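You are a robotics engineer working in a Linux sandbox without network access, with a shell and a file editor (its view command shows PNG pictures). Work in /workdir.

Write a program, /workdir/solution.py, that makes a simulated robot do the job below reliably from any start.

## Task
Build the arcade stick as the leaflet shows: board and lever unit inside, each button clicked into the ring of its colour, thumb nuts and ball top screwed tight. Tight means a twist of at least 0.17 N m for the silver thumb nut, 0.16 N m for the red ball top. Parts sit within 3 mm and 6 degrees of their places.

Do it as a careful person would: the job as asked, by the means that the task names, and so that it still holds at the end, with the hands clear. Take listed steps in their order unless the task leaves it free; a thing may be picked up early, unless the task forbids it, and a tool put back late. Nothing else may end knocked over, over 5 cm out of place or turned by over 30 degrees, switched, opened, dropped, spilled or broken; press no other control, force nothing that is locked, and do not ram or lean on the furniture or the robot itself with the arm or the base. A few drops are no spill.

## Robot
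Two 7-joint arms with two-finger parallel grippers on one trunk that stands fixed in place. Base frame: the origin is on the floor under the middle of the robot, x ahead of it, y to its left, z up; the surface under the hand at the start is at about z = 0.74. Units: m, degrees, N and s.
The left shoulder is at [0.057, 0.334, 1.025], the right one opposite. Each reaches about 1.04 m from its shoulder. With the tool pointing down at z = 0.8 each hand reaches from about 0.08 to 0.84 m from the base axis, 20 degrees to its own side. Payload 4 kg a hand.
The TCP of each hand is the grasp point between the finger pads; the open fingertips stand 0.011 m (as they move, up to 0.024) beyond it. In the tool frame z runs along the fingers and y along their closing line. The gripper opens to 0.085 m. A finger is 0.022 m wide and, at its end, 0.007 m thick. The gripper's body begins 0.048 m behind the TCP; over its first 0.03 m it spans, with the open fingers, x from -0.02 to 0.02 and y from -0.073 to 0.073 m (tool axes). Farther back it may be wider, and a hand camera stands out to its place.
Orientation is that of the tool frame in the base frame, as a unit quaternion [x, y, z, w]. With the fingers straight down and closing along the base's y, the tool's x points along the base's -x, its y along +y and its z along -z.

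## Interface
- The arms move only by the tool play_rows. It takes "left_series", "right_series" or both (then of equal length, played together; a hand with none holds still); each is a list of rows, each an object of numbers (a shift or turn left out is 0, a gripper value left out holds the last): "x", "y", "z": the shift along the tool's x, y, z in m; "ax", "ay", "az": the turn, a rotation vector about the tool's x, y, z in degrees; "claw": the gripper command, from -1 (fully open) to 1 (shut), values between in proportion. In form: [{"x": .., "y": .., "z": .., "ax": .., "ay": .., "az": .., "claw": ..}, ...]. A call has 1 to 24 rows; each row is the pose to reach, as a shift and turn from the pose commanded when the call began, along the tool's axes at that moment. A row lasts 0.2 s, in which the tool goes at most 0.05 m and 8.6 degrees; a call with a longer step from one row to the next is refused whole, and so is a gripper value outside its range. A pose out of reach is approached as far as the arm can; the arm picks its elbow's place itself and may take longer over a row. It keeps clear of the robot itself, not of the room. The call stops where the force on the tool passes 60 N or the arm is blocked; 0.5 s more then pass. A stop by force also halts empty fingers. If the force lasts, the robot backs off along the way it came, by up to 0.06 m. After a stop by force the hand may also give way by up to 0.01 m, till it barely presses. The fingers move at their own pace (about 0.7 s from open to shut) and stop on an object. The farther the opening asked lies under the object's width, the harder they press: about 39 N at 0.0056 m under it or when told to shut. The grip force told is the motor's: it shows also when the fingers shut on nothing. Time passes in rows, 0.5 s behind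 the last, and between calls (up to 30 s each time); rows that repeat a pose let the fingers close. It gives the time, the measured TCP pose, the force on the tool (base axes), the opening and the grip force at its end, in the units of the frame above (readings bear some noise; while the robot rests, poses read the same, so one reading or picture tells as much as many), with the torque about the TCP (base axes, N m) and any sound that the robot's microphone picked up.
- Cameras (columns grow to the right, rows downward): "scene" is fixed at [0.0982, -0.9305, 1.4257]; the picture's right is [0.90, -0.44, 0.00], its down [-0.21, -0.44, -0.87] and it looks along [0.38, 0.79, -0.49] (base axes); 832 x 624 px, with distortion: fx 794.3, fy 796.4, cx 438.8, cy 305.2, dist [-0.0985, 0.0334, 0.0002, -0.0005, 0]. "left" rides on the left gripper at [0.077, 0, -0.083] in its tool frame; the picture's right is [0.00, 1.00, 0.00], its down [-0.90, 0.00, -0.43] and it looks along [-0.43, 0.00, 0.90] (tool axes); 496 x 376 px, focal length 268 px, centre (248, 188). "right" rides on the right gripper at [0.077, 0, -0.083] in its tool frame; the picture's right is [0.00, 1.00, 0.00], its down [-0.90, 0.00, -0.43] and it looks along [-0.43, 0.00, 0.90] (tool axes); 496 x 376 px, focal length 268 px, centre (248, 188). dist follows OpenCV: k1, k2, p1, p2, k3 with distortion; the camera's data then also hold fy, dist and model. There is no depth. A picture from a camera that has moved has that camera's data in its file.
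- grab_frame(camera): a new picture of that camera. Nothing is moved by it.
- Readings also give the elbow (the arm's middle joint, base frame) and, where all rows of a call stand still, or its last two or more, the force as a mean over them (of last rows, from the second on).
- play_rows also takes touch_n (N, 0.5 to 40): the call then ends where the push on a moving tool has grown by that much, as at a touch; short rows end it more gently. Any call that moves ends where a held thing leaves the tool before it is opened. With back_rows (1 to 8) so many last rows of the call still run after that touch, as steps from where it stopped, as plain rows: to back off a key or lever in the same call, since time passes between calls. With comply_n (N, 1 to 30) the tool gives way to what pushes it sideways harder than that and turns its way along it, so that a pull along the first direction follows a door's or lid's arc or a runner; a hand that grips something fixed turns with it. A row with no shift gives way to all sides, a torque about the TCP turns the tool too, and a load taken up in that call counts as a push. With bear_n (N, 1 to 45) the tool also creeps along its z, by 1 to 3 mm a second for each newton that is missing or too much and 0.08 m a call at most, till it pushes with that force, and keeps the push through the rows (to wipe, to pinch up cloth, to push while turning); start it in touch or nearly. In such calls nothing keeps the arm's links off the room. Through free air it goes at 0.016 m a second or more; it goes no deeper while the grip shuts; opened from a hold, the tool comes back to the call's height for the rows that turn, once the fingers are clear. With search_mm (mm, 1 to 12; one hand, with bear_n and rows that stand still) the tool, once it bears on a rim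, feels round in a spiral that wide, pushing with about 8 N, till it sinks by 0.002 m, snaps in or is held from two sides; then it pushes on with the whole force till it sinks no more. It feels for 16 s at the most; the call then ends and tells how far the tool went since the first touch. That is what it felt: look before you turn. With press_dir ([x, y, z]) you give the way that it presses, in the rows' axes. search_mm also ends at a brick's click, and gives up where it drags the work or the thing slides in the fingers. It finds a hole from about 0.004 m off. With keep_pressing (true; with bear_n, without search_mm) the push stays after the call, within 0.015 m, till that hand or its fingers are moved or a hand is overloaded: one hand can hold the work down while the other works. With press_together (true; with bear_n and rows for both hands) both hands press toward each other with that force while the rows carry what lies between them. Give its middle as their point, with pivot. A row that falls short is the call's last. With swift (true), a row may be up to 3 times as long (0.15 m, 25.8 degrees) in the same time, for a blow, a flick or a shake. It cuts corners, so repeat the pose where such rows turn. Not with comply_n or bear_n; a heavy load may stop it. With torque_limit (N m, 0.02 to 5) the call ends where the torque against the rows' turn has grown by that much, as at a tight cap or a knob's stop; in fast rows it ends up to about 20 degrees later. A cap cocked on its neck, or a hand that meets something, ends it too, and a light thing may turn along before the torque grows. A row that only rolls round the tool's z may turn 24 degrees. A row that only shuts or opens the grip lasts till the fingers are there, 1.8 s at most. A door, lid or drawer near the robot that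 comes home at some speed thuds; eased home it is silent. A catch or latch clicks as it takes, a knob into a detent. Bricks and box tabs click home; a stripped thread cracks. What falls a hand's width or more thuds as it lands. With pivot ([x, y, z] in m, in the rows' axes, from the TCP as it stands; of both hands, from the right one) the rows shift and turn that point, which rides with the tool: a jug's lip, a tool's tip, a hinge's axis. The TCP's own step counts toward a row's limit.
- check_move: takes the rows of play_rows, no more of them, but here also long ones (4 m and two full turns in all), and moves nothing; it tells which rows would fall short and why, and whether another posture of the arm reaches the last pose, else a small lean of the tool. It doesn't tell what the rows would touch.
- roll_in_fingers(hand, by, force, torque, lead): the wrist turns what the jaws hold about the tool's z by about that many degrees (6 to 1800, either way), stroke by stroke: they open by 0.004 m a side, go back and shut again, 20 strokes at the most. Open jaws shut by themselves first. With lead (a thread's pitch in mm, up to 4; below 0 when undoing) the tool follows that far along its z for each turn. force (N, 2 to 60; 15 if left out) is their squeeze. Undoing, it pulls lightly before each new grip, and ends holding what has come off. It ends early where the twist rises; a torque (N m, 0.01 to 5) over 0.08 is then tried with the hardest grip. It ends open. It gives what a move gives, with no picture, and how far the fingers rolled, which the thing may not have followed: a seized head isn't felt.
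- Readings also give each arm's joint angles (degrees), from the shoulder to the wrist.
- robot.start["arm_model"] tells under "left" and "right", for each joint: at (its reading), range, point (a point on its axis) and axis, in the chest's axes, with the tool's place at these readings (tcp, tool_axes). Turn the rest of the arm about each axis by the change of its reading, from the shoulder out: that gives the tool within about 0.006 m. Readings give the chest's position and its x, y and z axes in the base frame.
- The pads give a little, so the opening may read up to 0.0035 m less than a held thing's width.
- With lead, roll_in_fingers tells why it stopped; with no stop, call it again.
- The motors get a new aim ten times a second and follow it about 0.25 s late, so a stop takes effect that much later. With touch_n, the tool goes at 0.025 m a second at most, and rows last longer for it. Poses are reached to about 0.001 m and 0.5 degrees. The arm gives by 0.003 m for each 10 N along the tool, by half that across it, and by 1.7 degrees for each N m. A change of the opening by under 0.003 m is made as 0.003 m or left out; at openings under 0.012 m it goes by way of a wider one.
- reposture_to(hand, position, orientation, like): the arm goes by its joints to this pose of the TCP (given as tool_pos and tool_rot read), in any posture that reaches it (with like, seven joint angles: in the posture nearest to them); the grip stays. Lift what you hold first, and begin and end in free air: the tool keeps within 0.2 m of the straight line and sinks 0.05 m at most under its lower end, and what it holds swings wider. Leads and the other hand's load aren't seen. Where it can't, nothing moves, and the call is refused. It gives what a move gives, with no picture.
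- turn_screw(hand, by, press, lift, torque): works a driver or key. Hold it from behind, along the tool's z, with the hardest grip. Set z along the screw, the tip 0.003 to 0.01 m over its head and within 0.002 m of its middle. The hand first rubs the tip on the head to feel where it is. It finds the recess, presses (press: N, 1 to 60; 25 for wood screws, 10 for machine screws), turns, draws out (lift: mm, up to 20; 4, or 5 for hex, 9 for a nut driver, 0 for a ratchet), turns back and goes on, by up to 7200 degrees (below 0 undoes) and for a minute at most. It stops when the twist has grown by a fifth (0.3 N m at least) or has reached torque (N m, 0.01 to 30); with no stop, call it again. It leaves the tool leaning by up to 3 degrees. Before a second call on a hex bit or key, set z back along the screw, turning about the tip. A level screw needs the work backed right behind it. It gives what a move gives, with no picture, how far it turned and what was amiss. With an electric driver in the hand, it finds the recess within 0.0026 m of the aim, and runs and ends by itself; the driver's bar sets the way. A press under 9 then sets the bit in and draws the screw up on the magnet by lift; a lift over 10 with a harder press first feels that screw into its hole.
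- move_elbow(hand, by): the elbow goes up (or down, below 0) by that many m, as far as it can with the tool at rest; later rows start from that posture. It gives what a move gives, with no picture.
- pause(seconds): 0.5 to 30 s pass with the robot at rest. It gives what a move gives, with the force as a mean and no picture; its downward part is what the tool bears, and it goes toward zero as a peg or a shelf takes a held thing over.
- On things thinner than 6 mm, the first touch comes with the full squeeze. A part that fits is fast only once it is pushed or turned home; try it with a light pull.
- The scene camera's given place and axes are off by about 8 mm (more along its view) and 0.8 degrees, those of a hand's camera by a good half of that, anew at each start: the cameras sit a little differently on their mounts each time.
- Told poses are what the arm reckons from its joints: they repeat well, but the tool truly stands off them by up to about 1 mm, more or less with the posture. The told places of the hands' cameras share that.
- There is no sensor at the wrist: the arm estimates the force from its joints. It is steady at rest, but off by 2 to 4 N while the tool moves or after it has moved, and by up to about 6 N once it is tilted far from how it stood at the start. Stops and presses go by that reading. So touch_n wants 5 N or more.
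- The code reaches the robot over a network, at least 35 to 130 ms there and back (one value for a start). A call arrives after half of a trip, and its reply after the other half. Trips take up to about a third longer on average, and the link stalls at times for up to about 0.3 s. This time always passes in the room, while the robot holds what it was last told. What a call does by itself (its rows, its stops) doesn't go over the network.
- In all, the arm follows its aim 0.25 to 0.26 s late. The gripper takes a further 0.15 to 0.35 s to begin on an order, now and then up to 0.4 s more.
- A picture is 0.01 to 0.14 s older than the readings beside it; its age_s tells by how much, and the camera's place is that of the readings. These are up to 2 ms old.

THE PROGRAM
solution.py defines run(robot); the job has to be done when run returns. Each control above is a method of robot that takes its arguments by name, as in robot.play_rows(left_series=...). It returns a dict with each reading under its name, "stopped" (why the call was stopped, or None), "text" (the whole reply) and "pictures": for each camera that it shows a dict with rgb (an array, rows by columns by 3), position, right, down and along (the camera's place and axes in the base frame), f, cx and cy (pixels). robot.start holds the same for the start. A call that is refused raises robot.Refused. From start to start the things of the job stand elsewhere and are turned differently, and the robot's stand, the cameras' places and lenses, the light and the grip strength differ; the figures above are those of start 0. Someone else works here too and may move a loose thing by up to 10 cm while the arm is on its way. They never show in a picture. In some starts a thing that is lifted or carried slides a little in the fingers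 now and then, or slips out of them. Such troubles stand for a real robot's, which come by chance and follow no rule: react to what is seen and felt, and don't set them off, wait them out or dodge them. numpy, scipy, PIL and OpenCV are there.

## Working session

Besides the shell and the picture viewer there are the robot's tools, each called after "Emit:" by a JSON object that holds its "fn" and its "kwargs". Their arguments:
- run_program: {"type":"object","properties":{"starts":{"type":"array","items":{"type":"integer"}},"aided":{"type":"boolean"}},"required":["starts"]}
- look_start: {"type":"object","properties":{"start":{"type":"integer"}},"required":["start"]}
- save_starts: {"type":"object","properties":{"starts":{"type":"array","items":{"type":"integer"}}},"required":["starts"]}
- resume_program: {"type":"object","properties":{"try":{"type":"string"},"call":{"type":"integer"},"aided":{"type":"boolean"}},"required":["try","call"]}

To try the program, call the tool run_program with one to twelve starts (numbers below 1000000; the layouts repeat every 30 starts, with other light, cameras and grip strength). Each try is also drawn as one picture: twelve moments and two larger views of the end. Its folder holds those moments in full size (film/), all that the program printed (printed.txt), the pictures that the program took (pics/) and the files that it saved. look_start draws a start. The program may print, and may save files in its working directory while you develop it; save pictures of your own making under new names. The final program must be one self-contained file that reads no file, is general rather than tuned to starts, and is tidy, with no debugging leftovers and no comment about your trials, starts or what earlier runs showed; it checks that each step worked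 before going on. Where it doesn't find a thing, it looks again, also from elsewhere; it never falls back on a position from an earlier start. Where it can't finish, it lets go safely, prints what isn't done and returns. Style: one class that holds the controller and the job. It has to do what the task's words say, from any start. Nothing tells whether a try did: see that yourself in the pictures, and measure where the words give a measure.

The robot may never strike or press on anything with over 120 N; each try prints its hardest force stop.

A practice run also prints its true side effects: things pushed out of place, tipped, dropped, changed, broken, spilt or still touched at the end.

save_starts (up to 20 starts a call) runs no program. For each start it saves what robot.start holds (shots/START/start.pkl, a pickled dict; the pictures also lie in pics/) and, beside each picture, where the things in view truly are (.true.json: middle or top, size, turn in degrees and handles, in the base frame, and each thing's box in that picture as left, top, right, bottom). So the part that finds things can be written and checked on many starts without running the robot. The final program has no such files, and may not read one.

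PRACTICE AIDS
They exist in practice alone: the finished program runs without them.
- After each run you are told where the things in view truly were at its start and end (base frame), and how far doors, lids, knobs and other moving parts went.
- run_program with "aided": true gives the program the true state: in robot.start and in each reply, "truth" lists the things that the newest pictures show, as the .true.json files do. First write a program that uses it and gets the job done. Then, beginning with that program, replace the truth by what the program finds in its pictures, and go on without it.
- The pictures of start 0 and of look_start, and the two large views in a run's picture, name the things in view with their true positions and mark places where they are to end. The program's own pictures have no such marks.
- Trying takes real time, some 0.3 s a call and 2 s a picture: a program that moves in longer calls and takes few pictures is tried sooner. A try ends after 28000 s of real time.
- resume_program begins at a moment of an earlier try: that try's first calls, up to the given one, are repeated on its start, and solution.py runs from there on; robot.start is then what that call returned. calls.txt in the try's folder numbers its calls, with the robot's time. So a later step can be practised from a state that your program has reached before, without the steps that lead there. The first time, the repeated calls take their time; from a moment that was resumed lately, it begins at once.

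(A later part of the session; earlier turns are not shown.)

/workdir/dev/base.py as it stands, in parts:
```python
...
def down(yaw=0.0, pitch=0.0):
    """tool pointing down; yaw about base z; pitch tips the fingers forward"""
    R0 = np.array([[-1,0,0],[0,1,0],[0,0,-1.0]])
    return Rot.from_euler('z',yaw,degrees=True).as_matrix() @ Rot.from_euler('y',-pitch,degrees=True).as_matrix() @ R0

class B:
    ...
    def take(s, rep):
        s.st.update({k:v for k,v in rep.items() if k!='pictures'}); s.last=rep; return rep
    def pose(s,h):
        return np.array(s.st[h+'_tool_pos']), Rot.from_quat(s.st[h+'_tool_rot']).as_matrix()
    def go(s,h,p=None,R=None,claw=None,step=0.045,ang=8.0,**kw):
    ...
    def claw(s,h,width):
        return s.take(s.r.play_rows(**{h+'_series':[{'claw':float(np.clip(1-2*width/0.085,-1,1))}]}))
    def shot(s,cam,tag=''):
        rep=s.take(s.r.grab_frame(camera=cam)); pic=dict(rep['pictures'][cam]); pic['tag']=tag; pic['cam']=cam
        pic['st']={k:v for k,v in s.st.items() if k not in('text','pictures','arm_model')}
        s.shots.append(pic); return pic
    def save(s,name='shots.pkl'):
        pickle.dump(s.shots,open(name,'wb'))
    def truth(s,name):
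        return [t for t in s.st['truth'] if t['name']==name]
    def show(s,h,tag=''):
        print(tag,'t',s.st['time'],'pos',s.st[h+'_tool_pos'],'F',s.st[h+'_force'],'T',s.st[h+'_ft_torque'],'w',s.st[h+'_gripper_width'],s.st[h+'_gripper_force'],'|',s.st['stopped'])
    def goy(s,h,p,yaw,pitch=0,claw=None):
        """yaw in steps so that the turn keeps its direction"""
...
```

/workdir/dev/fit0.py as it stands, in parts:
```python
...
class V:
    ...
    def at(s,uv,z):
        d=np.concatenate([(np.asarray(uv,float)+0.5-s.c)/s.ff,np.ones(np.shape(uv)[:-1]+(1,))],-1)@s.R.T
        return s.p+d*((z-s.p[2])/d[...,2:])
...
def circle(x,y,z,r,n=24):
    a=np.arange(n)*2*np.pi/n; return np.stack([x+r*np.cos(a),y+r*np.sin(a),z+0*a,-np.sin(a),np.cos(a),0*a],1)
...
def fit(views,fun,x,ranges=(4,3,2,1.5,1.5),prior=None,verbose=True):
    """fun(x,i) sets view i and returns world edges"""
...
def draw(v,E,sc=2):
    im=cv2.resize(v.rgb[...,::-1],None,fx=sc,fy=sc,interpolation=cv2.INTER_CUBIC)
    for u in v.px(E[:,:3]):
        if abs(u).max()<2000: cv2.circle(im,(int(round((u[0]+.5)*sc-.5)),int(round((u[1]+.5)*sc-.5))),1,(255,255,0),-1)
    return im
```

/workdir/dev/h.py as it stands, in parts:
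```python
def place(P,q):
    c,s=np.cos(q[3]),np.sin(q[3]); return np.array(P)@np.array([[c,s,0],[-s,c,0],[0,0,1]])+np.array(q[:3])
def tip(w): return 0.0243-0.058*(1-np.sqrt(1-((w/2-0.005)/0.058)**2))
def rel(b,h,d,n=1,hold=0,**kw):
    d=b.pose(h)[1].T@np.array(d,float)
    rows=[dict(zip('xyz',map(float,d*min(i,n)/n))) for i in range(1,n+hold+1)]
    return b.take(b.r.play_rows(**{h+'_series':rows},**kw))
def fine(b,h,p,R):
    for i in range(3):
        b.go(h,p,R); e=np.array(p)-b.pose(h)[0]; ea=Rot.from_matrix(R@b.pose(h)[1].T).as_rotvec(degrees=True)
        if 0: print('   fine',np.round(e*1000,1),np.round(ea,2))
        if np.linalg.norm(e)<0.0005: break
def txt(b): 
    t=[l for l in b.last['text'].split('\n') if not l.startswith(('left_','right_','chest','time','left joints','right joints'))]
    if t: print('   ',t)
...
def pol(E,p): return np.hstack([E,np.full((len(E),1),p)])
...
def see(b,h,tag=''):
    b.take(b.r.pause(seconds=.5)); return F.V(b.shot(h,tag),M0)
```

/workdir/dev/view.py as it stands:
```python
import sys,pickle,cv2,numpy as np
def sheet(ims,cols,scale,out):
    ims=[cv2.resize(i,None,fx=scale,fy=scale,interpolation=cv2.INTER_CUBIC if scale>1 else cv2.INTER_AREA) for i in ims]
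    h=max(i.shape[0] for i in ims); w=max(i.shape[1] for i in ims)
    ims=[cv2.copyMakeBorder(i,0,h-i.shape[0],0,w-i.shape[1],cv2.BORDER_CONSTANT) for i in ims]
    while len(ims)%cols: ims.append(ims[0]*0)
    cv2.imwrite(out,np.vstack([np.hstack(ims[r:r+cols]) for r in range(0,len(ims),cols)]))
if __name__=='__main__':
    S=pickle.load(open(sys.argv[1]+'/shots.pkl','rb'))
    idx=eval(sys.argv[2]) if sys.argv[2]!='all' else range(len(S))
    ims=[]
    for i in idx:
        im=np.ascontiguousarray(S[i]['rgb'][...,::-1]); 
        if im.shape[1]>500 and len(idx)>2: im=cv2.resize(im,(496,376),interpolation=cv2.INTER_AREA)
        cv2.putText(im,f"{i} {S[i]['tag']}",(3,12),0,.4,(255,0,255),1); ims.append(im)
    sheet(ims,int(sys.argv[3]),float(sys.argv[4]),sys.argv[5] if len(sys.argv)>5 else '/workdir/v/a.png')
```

View /workdir/v/a.png

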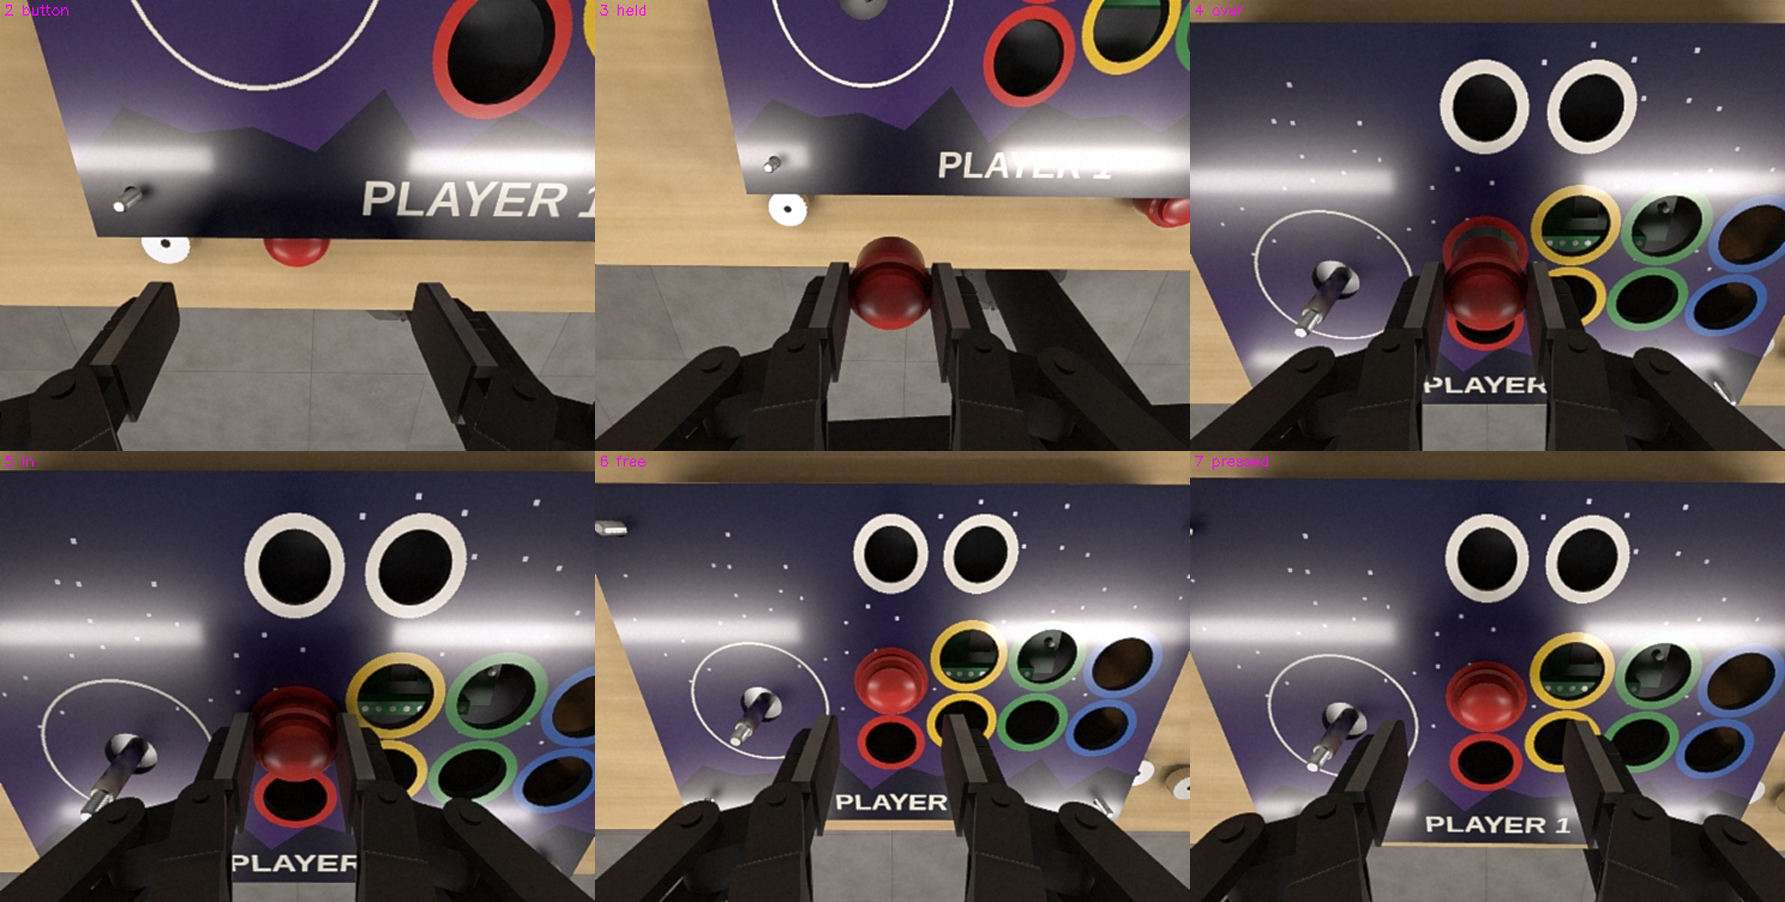

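```bash
cd /workdir
cat > dev/e9.py <<'EOF'
def run(robot):
    b=B(robot); h='left'; b.yaw={'left':175,'right':0}
    b.goy(h,[.55,.35,.92],175)
    g='right'; b.goy(g,[.62,-.15,.98],-90); b.goy(g,[.70,-.10,.93],-180); b.shot(g,'r'); print([(t['name'],t['centre'],t['size']) for t in b.st['truth']])
    n=b.truth('red ball top')[0]['centre']
    for yw in (-180,-120):
        b.goy(g,[n[0]-.07,n[1]-.02,.82],yw); b.take(robot.pause(seconds=.5)); b.shot(g,'ball')
    az=np.degrees(np.arctan2(n[1]+.33,n[0]-.06)); print(n,az,np.hypot(n[0]-.06,n[1]+.33))
    R=down(az-180,-15); c=np.array([n[0],n[1],.757]); p=c-R[:,2]*.012
    b.claw(g,.055); b.go(g,p+[0,0,.06],R); b.take(robot.pause(seconds=.5)); b.shot(g,'ball'); fine(b,g,p,R); b.claw(g,.030); b.show(g,'ball')
    b.go(g,p+[0,0,.06],R); b.take(robot.pause(seconds=.5)); b.shot(g,'ballheld'); b.shot('scene')
    d=np.array([.60,.05,.757])-c
    b.go(g,p+d+[0,0,.06],R); fine(b,g,p+d+[0,0,.001],R); b.claw(g,.055); b.go(g,p+d+[0,0,.12],R); b.goy(g,[.5,-.35,.98],-180)
    b.goy(h,[.61,.24,.87],85); v=see(b,h)
    q=np.array([0.60991984,0.24754918,0.79660834,-1.65959329]); S=place([-.078,-.008,0],q)
    b.claw(h,.085)
    b.goy(h,[.53,.02,.9],175); b.goy(h,[.515,.012,.81],175); v=see(b,h,'cover'); n=b.truth('shaft cover')[0]['centre'][:2]
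    n=F.fit([v],lambda x,i:F.circle(x[0],x[1],.7686,.007),n); print(n)
    b.claw(h,.03); z=.74+.016+tip(.014); fine(b,h,[*n,z],down(175)); b.claw(h,.010); b.show(h,'grip'); zg=b.pose(h)[0][2]
    b.go(h,[*n,.88]); see(b,h,'held'); b.goy(h,[S[0],S[1],.88],175); fine(b,h,[S[0],S[1],zg+.083],down(175)); see(b,h,'over')
    for i in range(10):
        rel(b,h,[0,0,-0.003],2,2); b.show(h,f'foot {b.pose(h)[0][2]-zg:.4f}'); txt(b)
        if b.st[h+'_force'][2]>8: break
    b.claw(h,.04); rel(b,h,[0,0,.04],2); see(b,h,'free'); print(b.truth('shaft cover'))
    b.go(h,[S[0],S[1],.9]); b.claw(h,.085)
    b.goy(h,[.67,-.01,.9],175); b.goy(h,[.675,-.01,.80],175); v=see(b,h,'washer'); n=b.truth('dust washer')[0]['centre'][:2]
    n=F.fit([v],lambda x,i:pol(F.circle(x[0],x[1],.755,.019),1),n); print(n,[(t['name'],t['centre'],t['size']) for t in b.st['truth']])
    b.claw(h,.05); z=.74+.0105+tip(.038); fine(b,h,[*n,z],down(175)); b.claw(h,.035); b.show(h,'grip'); zg=b.pose(h)[0][2]-.013
    rel(b,h,[0,0,.02],4); b.go(h,[*n,.88]); see(b,h,'held'); b.goy(h,[S[0],S[1],.88],175); fine(b,h,[S[0],S[1],zg+.083],down(175)); see(b,h,'over')
    for i in range(7):
        rel(b,h,[0,0,-0.003],2,2); b.show(h,f'foot {b.pose(h)[0][2]-zg:.4f}'); txt(b)
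        if b.st[h+'_force'][2]>8: break
    b.claw(h,.05); rel(b,h,[0,0,.04],2); see(b,h,'free'); print(b.truth('dust washer'))
    b.go(h,[S[0],S[1],.9]); b.claw(h,.085)
    b.goy(h,[.59,.05,.9],175)
    for yw in (85,265,175):
        b.goy(h,[.595,.05,.83],yw); v=see(b,h,'ball')
    print(b.truth('red ball top'))
    b.save()
EOF
cat dev/base.py dev/h.py dev/e9.py > solution.py; tail -2 runs/014_start0/calls.txt
```

```text
283 341.6 s pause
284 341.8 s grab_frame
```

Emit:
{"fn": "resume_program", "kwargs": {"try": "runs/014_start0", "call": 284, "aided": true}}

```text
start 0: the program crashed; ended at 350 s after 4 calls; force stops 0; side effects: none; picture: runs/015_start0/film.png
truly, at the start (base frame, m): arcade stick case middle [0.662, 0.246, 0.774], turned -95.0 degrees; encoder board middle [0.542, 0.486, 0.745], turned 58.0 degrees; lever unit middle [0.551, 0.667, 0.78], turned -63.0 degrees; top panel middle [0.732, 0.568, 0.764], turned -90.0 degrees; shaft cover middle [0.524, 0.012, 0.754], turned -73.0 degrees; dust washer middle [0.688, -0.016, 0.754], turned -90.0 degrees; silver thumb nut middle [0.501, 0.394, 0.746], turned 180.0 degrees; silver thumb nut middle [0.498, 0.074, 0.746], turned 87.0 degrees; silver thumb nut middle [0.479, 0.028, 0.746], turned -56.0 degrees; silver thumb nut middle [0.679, 0.07, 0.746], turned 117.0 degrees; red arcade button middle [0.532, 0.321, 0.755], turned 169.0 degrees; yellow arcade button middle [0.426, -0.041, 0.755], turned 93.0 degrees; green arcade button middle [0.636, -0.278, 0.755], turned -26.0 degrees; blue arcade button middle [0.538, -0.034, 0.755], turned 177.0 degrees; red arcade button middle [0.501, 0.143, 0.755], turned 158.0 degrees; yellow arcade button middle [0.491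, -0.264, 0.755], turned 13.0 degrees
truly, at the end (base frame, m): arcade stick case middle [0.61, 0.247, 0.774], turned -95.0 degrees; encoder board middle [0.62, 0.198, 0.76], turned -95.0 degrees; lever unit middle [0.609, 0.325, 0.79], turned -95.0 degrees; top panel middle [0.61, 0.247, 0.794], turned -95.0 degrees; shaft cover middle [0.524, 0.012, 0.754], turned -73.0 degrees; dust washer middle [0.688, -0.016, 0.754], turned -90.0 degrees; silver thumb nut middle [0.501, 0.394, 0.746], turned 180.0 degrees; silver thumb nut middle [0.498, 0.074, 0.746], turned 87.0 degrees; silver thumb nut middle [0.479, 0.028, 0.746], turned -56.0 degrees; silver thumb nut middle [0.679, 0.07, 0.746], turned 117.0 degrees; red arcade button middle [0.617, 0.255, 0.792], turned 164.0 degrees; yellow arcade button middle [0.426, -0.041, 0.755], turned 93.0 degrees; green arcade button middle [0.636, -0.278, 0.755], turned -26.0 degrees; blue arcade button middle [0.538, -0.034, 0.755], turned 177.0 degrees; red arcade button middle [0.578, 0.258, 0.792], turned 163.0 degrees; yellow arcade button middle [0.491, -0.264, 0.755], turned 13.0 degrees
[('arcade stick case', [0.61, 0.247, 0.774], [0.28, 0.19, 0.068]), ('encoder board', [0.62, 0.198, 0.76], [0.096, 0.045, 0.011]), ('lever unit', [0.609, 0.325, 0.79], [0.054, 0.084, 0.08]), ('top panel', [0.61, 0.247, 0.794], [0.28, 0.19, 0.005]), ('shaft cover', [0.524, 0.012, 0.754], [0.014, 0.014, 0.029]), ('dust washer', [0.688, -0.016, 0.754], [0.038, 0.038, 0.002]), ('silver thumb nut', [0.501, 0.394, 0.746], [0.025, 0.025, 0.013]), ('silver thumb nut', [0.498, 0.074, 0.746], [0.025, 0.025, 0.013]), ('silver thumb nut', [0.479, 0.028, 0.746], [0.025, 0.025, 0.013]), ('silver thumb nut', [0.679, 0.07, 0.746], [0.025, 0.025, 0.013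]), ('red arcade button', [0.617, 0.255, 0.792], [0.033, 0.033, 0.03]), ('yellow arcade button', [0.426, -0.041, 0.755], [0.033, 0.033, 0.03]), ('green arcade button', [0.636, -0.278, 0.755], [0.033, 0.033, 0.03]), ('blue arcade button', [0.538, -0.034, 0.755], [0.033, 0.033, 0.03]), ('red arcade button', [0.578, 0.258, 0.792], [0.033, 0.033, 0.03]), ('yellow arcade button', [0.491, -0.264, 0.755], [0.033, 0.033, 0.03])]
Traceback (most recent call last):
  File "solution.py", line 83, in run
    n=b.truth('red ball top')[0]['centre']
      ~~~~~~~~~~~~~~~~~~~~~~~^^^
IndexError: list index out of range
```

```bash
cd /workdir && head -16 runs/015_start0/printed.txt | cut -c1-900; python dev/view.py runs/015_start0 "all" 4 1
```

```text
[('arcade stick case', [0.61, 0.247, 0.774], [0.28, 0.19, 0.068]), ('encoder board', [0.62, 0.198, 0.76], [0.096, 0.045, 0.011]), ('lever unit', [0.609, 0.325, 0.79], [0.054, 0.084, 0.08]), ('top panel', [0.61, 0.247, 0.794], [0.28, 0.19, 0.005]), ('shaft cover', [0.524, 0.012, 0.754], [0.014, 0.014, 0.029]), ('dust washer', [0.688, -0.016, 0.754], [0.038, 0.038, 0.002]), ('silver thumb nut', [0.501, 0.394, 0.746], [0.025, 0.025, 0.013]), ('silver thumb nut', [0.498, 0.074, 0.746], [0.025, 0.025, 0.013]), ('silver thumb nut', [0.479, 0.028, 0.746], [0.025, 0.025, 0.013]), ('silver thumb nut', [0.679, 0.07, 0.746], [0.025, 0.025, 0.013]), ('red arcade button', [0.617, 0.255, 0.792], [0.033, 0.033, 0.03]), ('yellow arcade button', [0.426, -0.041, 0.755], [0.033, 0.033, 0.03]), ('green arcade button', [0.636, -0.278, 0.755], [0.033, 0.033, 0.03]), ('blue arcade button', [0.538, -0.034, 0.75
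Traceback (most recent call last):
  File "solution.py", line 83, in run
    n=b.truth('red ball top')[0]['centre']
      ~~~~~~~~~~~~~~~~~~~~~~~^^^
IndexError: list index out of range
Traceback (most recent call last):
  File "/workdir/dev/view.py", line 9, in <module>
    S=pickle.load(open(sys.argv[1]+'/shots.pkl','rb'))
                  ~~~~^^^^^^^^^^^^^^^^^^^^^^^^^^^^^^^
FileNotFoundError: [Errno 2] No such file or directory: 'runs/015_start0/shots.pkl'
```

View /workdir/v/a.png

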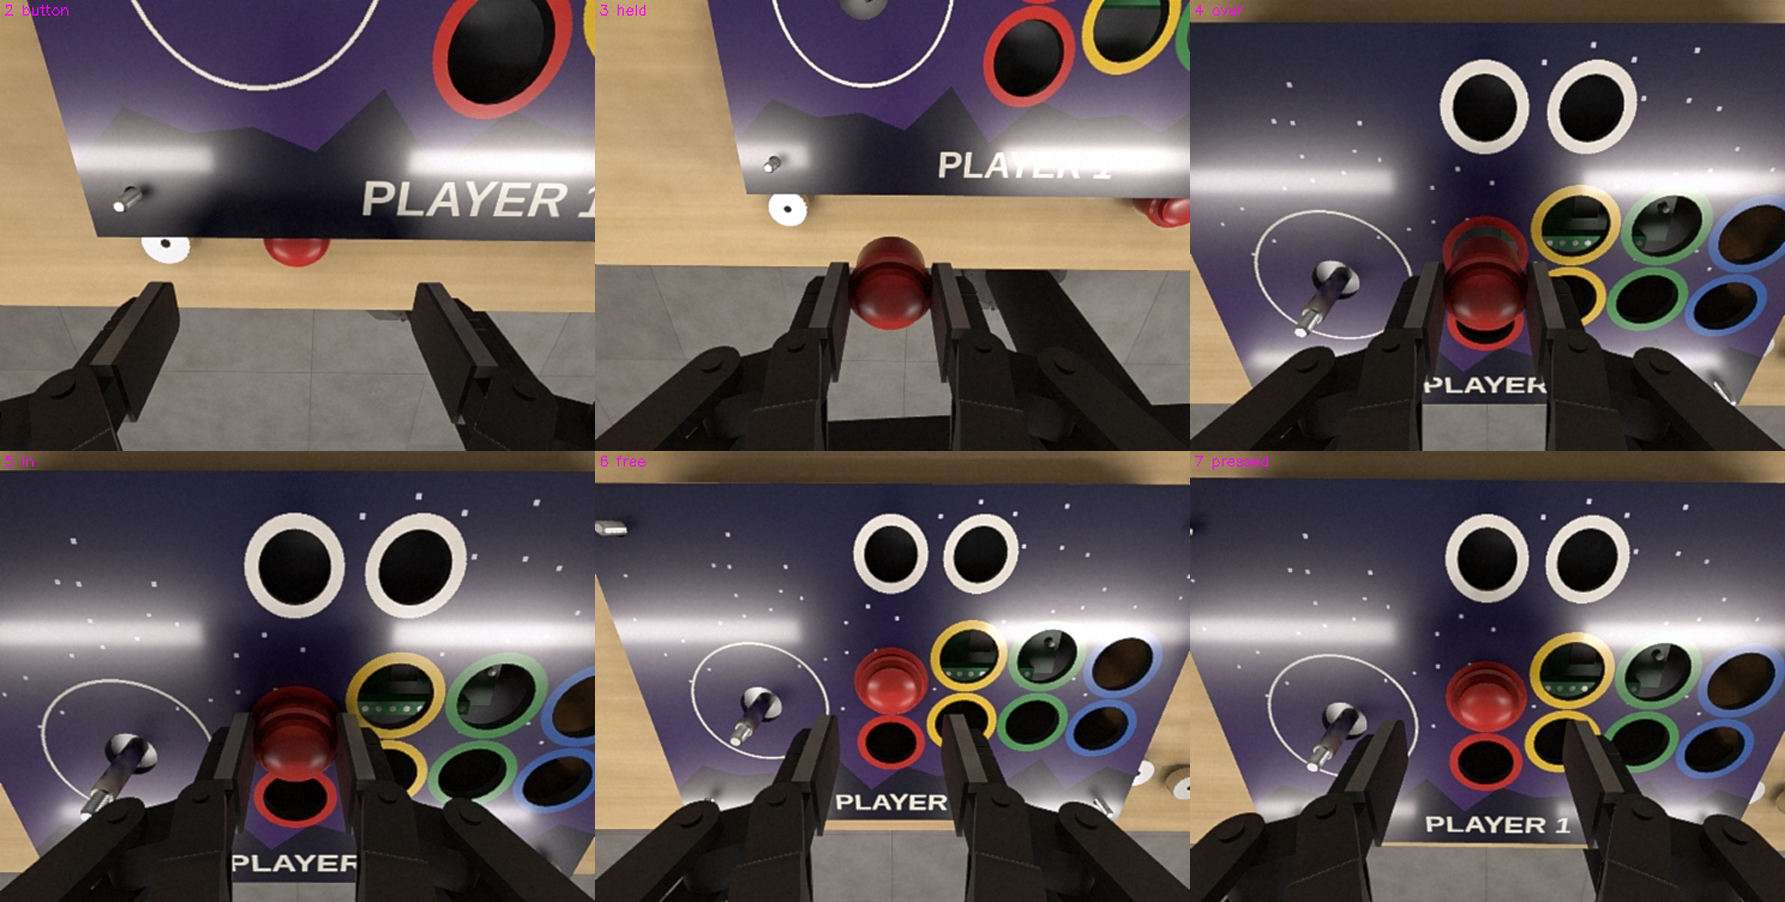

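```bash
cd /workdir && python - <<'EOF'
s=open('dev/e9.py').read()
s=s.replace("""b.shot(g,'r'); print([(t['name'],t['centre'],t['size']) for t in b.st['truth']])
    n=b.truth('red ball top')[0]['centre']
    for yw in (-180,-120):
        b.goy(g,[n[0]-.07,n[1]-.02,.82],yw); b.take(robot.pause(seconds=.5)); b.shot(g,'ball')
""","""n=red(F.V(b.shot(g,'r')),[.78,-.13]); print(n)
    for yw in (-120,-180):
        b.goy(g,[n[0]-.07,n[1]-.02,.82],yw); b.take(robot.pause(seconds=.5)); m=red(F.V(b.shot(g,'ball')),n); print(m)
    n=m
""")
s=s.replace(",[(t['name'],t['centre'],t['size']) for t in b.st['truth']])",")").replace("    print(b.truth('red ball top'))\n","")
s='''def red(v,near):
    r=v.rgb.astype(float); m=((r[...,0]>2*r[...,1])&(r[...,0]>60)).astype(np.uint8); k,l,st,c=cv2.connectedComponentsWithStats(m)
    P=[v.at(c[i],.757) for i in range(1,k) if st[i,4]>200]; return min(P,key=lambda p:np.hypot(*(p[:2]-near[:2])))
'''+s
open('dev/e9.py','w').write(s)
EOF
cat dev/base.py dev/h.py dev/e9.py > solution.py
```

```text
(no output)
```

Emit:
{"fn": "resume_program", "kwargs": {"try": "runs/014_start0", "call": 284, "aided": true}}

```text
start 0: the program ran to its end; ended at 478 s after 103 calls; force stops 0; side effects: none; picture: runs/016_start0/film.png
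truly, at the start (base frame, m): arcade stick case middle [0.662, 0.246, 0.774], turned -95.0 degrees; encoder board middle [0.542, 0.486, 0.745], turned 58.0 degrees; lever unit middle [0.551, 0.667, 0.78], turned -63.0 degrees; top panel middle [0.732, 0.568, 0.764], turned -90.0 degrees; shaft cover middle [0.524, 0.012, 0.754], turned -73.0 degrees; dust washer middle [0.688, -0.016, 0.754], turned -90.0 degrees; silver thumb nut middle [0.501, 0.394, 0.746], turned 180.0 degrees; silver thumb nut middle [0.498, 0.074, 0.746], turned 87.0 degrees; silver thumb nut middle [0.479, 0.028, 0.746], turned -56.0 degrees; silver thumb nut middle [0.679, 0.07, 0.746], turned 117.0 degrees; red arcade button middle [0.532, 0.321, 0.755], turned 169.0 degrees; yellow arcade button middle [0.426, -0.041, 0.755], turned 93.0 degrees; green arcade button middle [0.636, -0.278, 0.755], turned -26.0 degrees; blue arcade button middle [0.538, -0.034, 0.755], turned 177.0 degrees; red arcade button middle [0.501, 0.143, 0.755], turned 158.0 degrees; yellow arcade button middle [0.491, -0.264, 0.755], turned 13.0 degrees
truly, at the end (base frame, m): arcade stick case middle [0.61, 0.247, 0.774], turned -95.0 degrees; encoder board middle [0.62, 0.198, 0.76], turned -95.0 degrees; top panel middle [0.61, 0.247, 0.794], turned -95.0 degrees; shaft cover middle [0.609, 0.326, 0.806], turned -77.0 degrees; dust washer middle [0.611, 0.327, 0.819], turned -72.0 degrees; silver thumb nut middle [0.501, 0.394, 0.746], turned 180.0 degrees; silver thumb nut middle [0.498, 0.074, 0.746], turned 87.0 degrees; silver thumb nut middle [0.479, 0.028, 0.746], turned -56.0 degrees; silver thumb nut middle [0.679, 0.07, 0.746], turned 117.0 degrees; red arcade button middle [0.617, 0.255, 0.792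], turned 164.0 degrees; yellow arcade button middle [0.426, -0.041, 0.755], turned 93.0 degrees; green arcade button middle [0.636, -0.278, 0.755], turned -26.0 degrees; blue arcade button middle [0.538, -0.034, 0.755], turned 177.0 degrees; red arcade button middle [0.578, 0.258, 0.792], turned 163.0 degrees; yellow arcade button middle [0.491, -0.264, 0.755], turned 13.0 degrees; green arcade button middle [0.665, -0.117, 0.755], turned 12.0 degrees
[ 0.79204444 -0.11474275  0.757     ]
[ 0.79554579 -0.11618954  0.757     ]
[ 0.79313909 -0.11627669  0.757     ]
[ 0.79313909 -0.11627669  0.757     ] 16.25235897168008 0.7636560604548683
ball t 365.0 pos [0.7896, -0.1173, 0.7688] F [1.9, 0.5, 0.1] T [0.1, 0.28, 0.17] w 0.0349 23.7 | None
n 21 mad 0.148
[0.52397118 0.01219167]
grip t 395.1 pos [0.5235, 0.0115, 0.78] F [1.2, 1.2, -0.5] T [-0.14, 0.3, -0.09] w 0.0137 21.8 | None
foot 0.0790 t 405.5 pos [0.6086, 0.3253, 0.859] F [2.5, 0.3, -1.0] T [0.03, 0.5, 0.16] w 0.0137 22.2 | None
foot 0.0765 t 406.9 pos [0.6088, 0.325, 0.8565] F [1.7, -0.9, 0.5] T [0.1, 0.32, 0.15] w 0.0137 22.6 | None
foot 0.0738 t 408.4 pos [0.6081, 0.3256, 0.8538] F [3.8, -0.8, 0.2] T [0.09, 0.44, 0.24] w 0.0137 21.9 | None
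foot 0.0699 t 409.9 pos [0.6083, 0.3258, 0.8499] F [2.2, -0.4, 0.3] T [0.16, 0.34, 0.31] w 0.0137 22.7 | None
foot 0.0673 t 411.3 pos [0.6081, 0.3257, 0.8473] F [1.7, 0.4, 0.3] T [0.04, 0.26, 0.29] w 0.0137 22.3 | None
foot 0.0640 t 412.8 pos [0.6083, 0.3256, 0.844] F [1.6, 1.5, -0.2] T [-0.13, 0.41, 0.21] w 0.0137 22.5 | None
foot 0.0613 t 414.3 pos [0.6084, 0.3257, 0.8413] F [1.2, -0.2, 0.3] T [0.09, 0.29, 0.37] w 0.0137 22.0 | None
foot 0.0578 t 415.8 pos [0.6086, 0.3255, 0.8378] F [0.9, 1.5, -0.3] T [-0.08, 0.26, 0.3] w 0.0137 22.1 | None
foot 0.0552 t 417.2 pos [0.6086, 0.3254, 0.8352] F [-0.2, 1.1, -0.6] T [-0.11, 0.05, 0.29] w 0.0137 22.4 | None
foot 0.0520 t 418.7 pos [0.6088, 0.3257, 0.832] F [0.3, -0.3, 0.4] T [0.2, 0.1, 0.38] w 0.0137 22.5 | None
[{'name': 'shaft cover', 'centre': [0.609, 0.326, 0.806], 'size': [0.014, 0.014, 0.029], 'yaw': -76.0, 'tilt': 0, 'foot_top_z': [0.791, 0.82]}]
n 20 mad 0.088
[ 0.68823745 -0.01646943]
grip t 434.0 pos [0.6878, -0.016, 0.7734] F [0.5, -0.6, -0.5] T [0.05, 0.18, 0.13] w 0.0374 17.5 | None
foot 0.0802 t 446.7 pos [0.6096, 0.3259, 0.8406] F [1.1, 0.9, -0.5] T [-0.13, 0.25, 0.21] w 0.0374 17.2 | None
foot 0.0799 t 448.1 pos [0.6098, 0.3259, 0.8403] F [-0.2, 0.6, 4.1] T [-0.12, 0.11, 0.21] w 0.0374 17.6 | None
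foot 0.0787 t 449.6 pos [0.6101, 0.3257, 0.8391] F [-0.2, -0.2, 6.2] T [0.0, 0.17, 0.13] w 0.0374 17.2 | None
foot 0.0772 t 451.1 pos [0.6105, 0.3257, 0.8376] F [-0.9, -0.3, 8.8] T [0.02, 0.35, 0.16] w 0.0374 17.5 | None
[{'name': 'dust washer', 'centre': [0.611, 0.327, 0.819], 'size': [0.038, 0.038, 0.002], 'yaw': -72.0, 'tilt': 41, 'foot_top_z': [0.802, 0.835]}]
```

```bash
cd /workdir && head -12 runs/016_start0/printed.txt | cut -c1-300; python dev/view.py runs/016_start0 "all" 4 1
```

```text
[ 0.79204444 -0.11474275  0.757     ]
[ 0.79554579 -0.11618954  0.757     ]
[ 0.79313909 -0.11627669  0.757     ]
[ 0.79313909 -0.11627669  0.757     ] 16.25235897168008 0.7636560604548683
ball t 365.0 pos [0.7896, -0.1173, 0.7688] F [1.9, 0.5, 0.1] T [0.1, 0.28, 0.17] w 0.0349 23.7 | None
n 21 mad 0.148
[0.52397118 0.01219167]
grip t 395.1 pos [0.5235, 0.0115, 0.78] F [1.2, 1.2, -0.5] T [-0.14, 0.3, -0.09] w 0.0137 21.8 | None
foot 0.0790 t 405.5 pos [0.6086, 0.3253, 0.859] F [2.5, 0.3, -1.0] T [0.03, 0.5, 0.16] w 0.0137 22.2 | None
foot 0.0765 t 406.9 pos [0.6088, 0.325, 0.8565] F [1.7, -0.9, 0.5] T [0.1, 0.32, 0.15] w 0.0137 22.6 | None
foot 0.0738 t 408.4 pos [0.6081, 0.3256, 0.8538] F [3.8, -0.8, 0.2] T [0.09, 0.44, 0.24] w 0.0137 21.9 | None
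foot 0.0699 t 409.9 pos [0.6083, 0.3258, 0.8499] F [2.2, -0.4, 0.3] T [0.16, 0.34, 0.31] w 0.0137 22.7 | None
```

View /workdir/v/a.png

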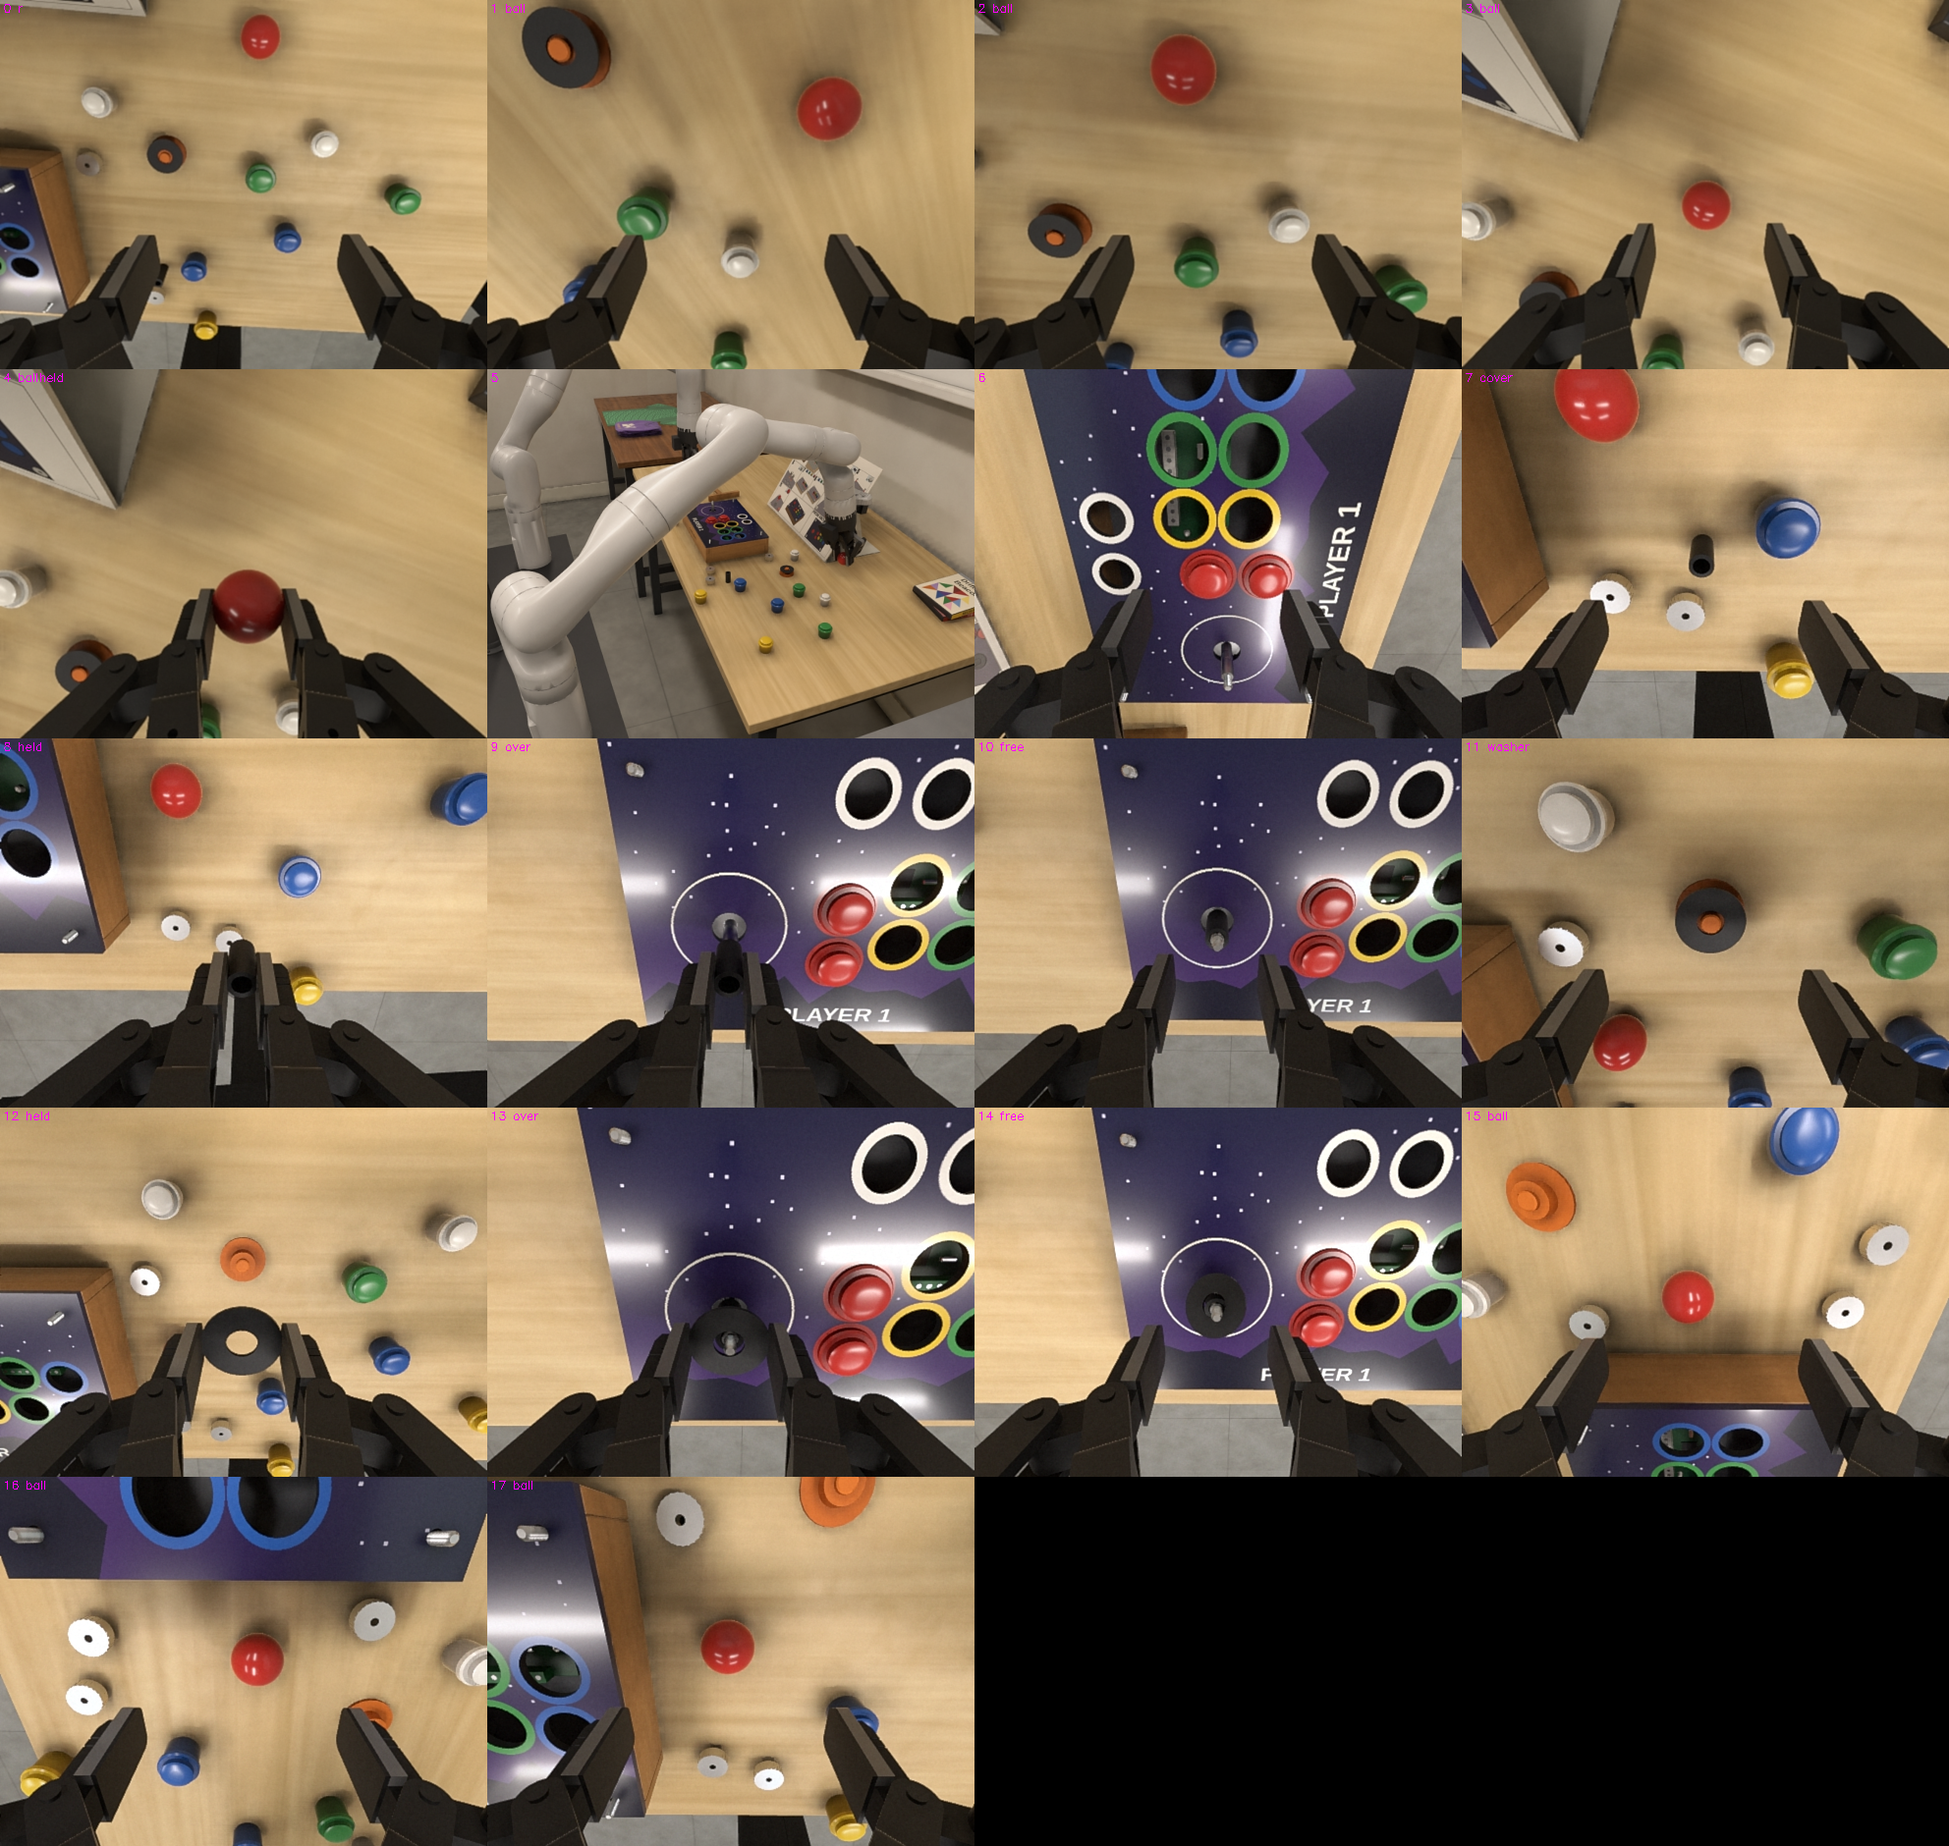

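```bash
cd /workdir && cat > dev/m5.py <<'EOF'
import sys; sys.path.insert(0,'dev')
from fit0 import *; import view
S=pickle.load(open('runs/016_start0/shots.pkl','rb')); M=np.load('dev/mount0.npy')
def pol(E,p): return np.hstack([E,np.full((len(E),1),p)])
v=V(S[12],M); p=S[12]['st']['left_tool_pos']; print(p)
z=p[2]-.7734+.755
f=lambda x,i:np.vstack([pol(circle(x[0],x[1],x[3],.019,40),1),pol(circle(x[0],x[1],x[3],x[2],30),-1)])
x=fit([v],f,[p[0],p[1],.0077,z]); print('washer',x,z); ims=[draw(v,f(x,0),4)[700:1200,750:1250]]
def sph(v,c,r,n=40):
    d=c-v.p; D=np.linalg.norm(d); d/=D; a=np.cross(d,[0,0,1.]); a/=np.linalg.norm(a); b=np.cross(a,d); t=np.arange(n)*2*np.pi/n
    return np.hstack([c-d*r*r/D+r*np.sqrt(1-r*r/D/D)*(np.outer(np.cos(t),a)+np.outer(np.sin(t),b)),np.outer(-np.sin(t),a)+np.outer(np.cos(t),b)])
vs=[V(S[i],M) for i in (15,16,17,8,7)]
f=lambda x,i:sph(vs[i],x[:3],x[3]); x=fit(vs,f,[.6,.05,.757,.0175],ranges=(6,4,3,2,1.5)); print('ball',x)
vs=[V(S[i],M) for i in (11,12)]; c=vs[1].at([165,93],.765); print(c)
f=lambda x,i:np.vstack([circle(x[0],x[1],x[2],x[3]),circle(x[0],x[1],x[4],x[5])]); x=fit(vs,f,[c[0],c[1],.7635,.0135,.7685,.0095]); print('white',x)
ims+=[draw(vs[0],f(x,0),4)[100:600,200:700],cv2.resize(S[13]['rgb'][180:305,185:310,::-1],None,fx=4,fy=4,interpolation=cv2.INTER_CUBIC),cv2.resize(S[10]['rgb'][130:255,185:310,::-1],None,fx=4,fy=4,interpolation=cv2.INTER_CUBIC)]
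view.sheet([(255*(i/255)**.7).astype(np.uint8) for i in ims],4,1,'v/a.png')
EOF
python dev/m5.py; awk '$2>441 && $2<449' runs/016_start0/calls.txt
```

```text
[0.6876, -0.0166, 0.8798]
n 65 mad 0.385
washer [ 0.68979982 -0.01677446  0.00667902  0.86332472] 0.8614
n 188 mad 0.349
ball [0.60508239 0.05119697 0.75534418 0.01729913]
[0.74593645 0.03555585 0.765     ]
n 93 mad 0.168
white [0.74509177 0.03775012 0.76200166 0.01375861 0.7673445  0.00965909]
361 441.2 s play_rows
362 442.1 s play_rows
363 443.1 s play_rows
364 443.9 s play_rows
365 445.1 s pause
366 445.2 s grab_frame
367 446.7 s play_rows
368 448.1 s play_rows
```

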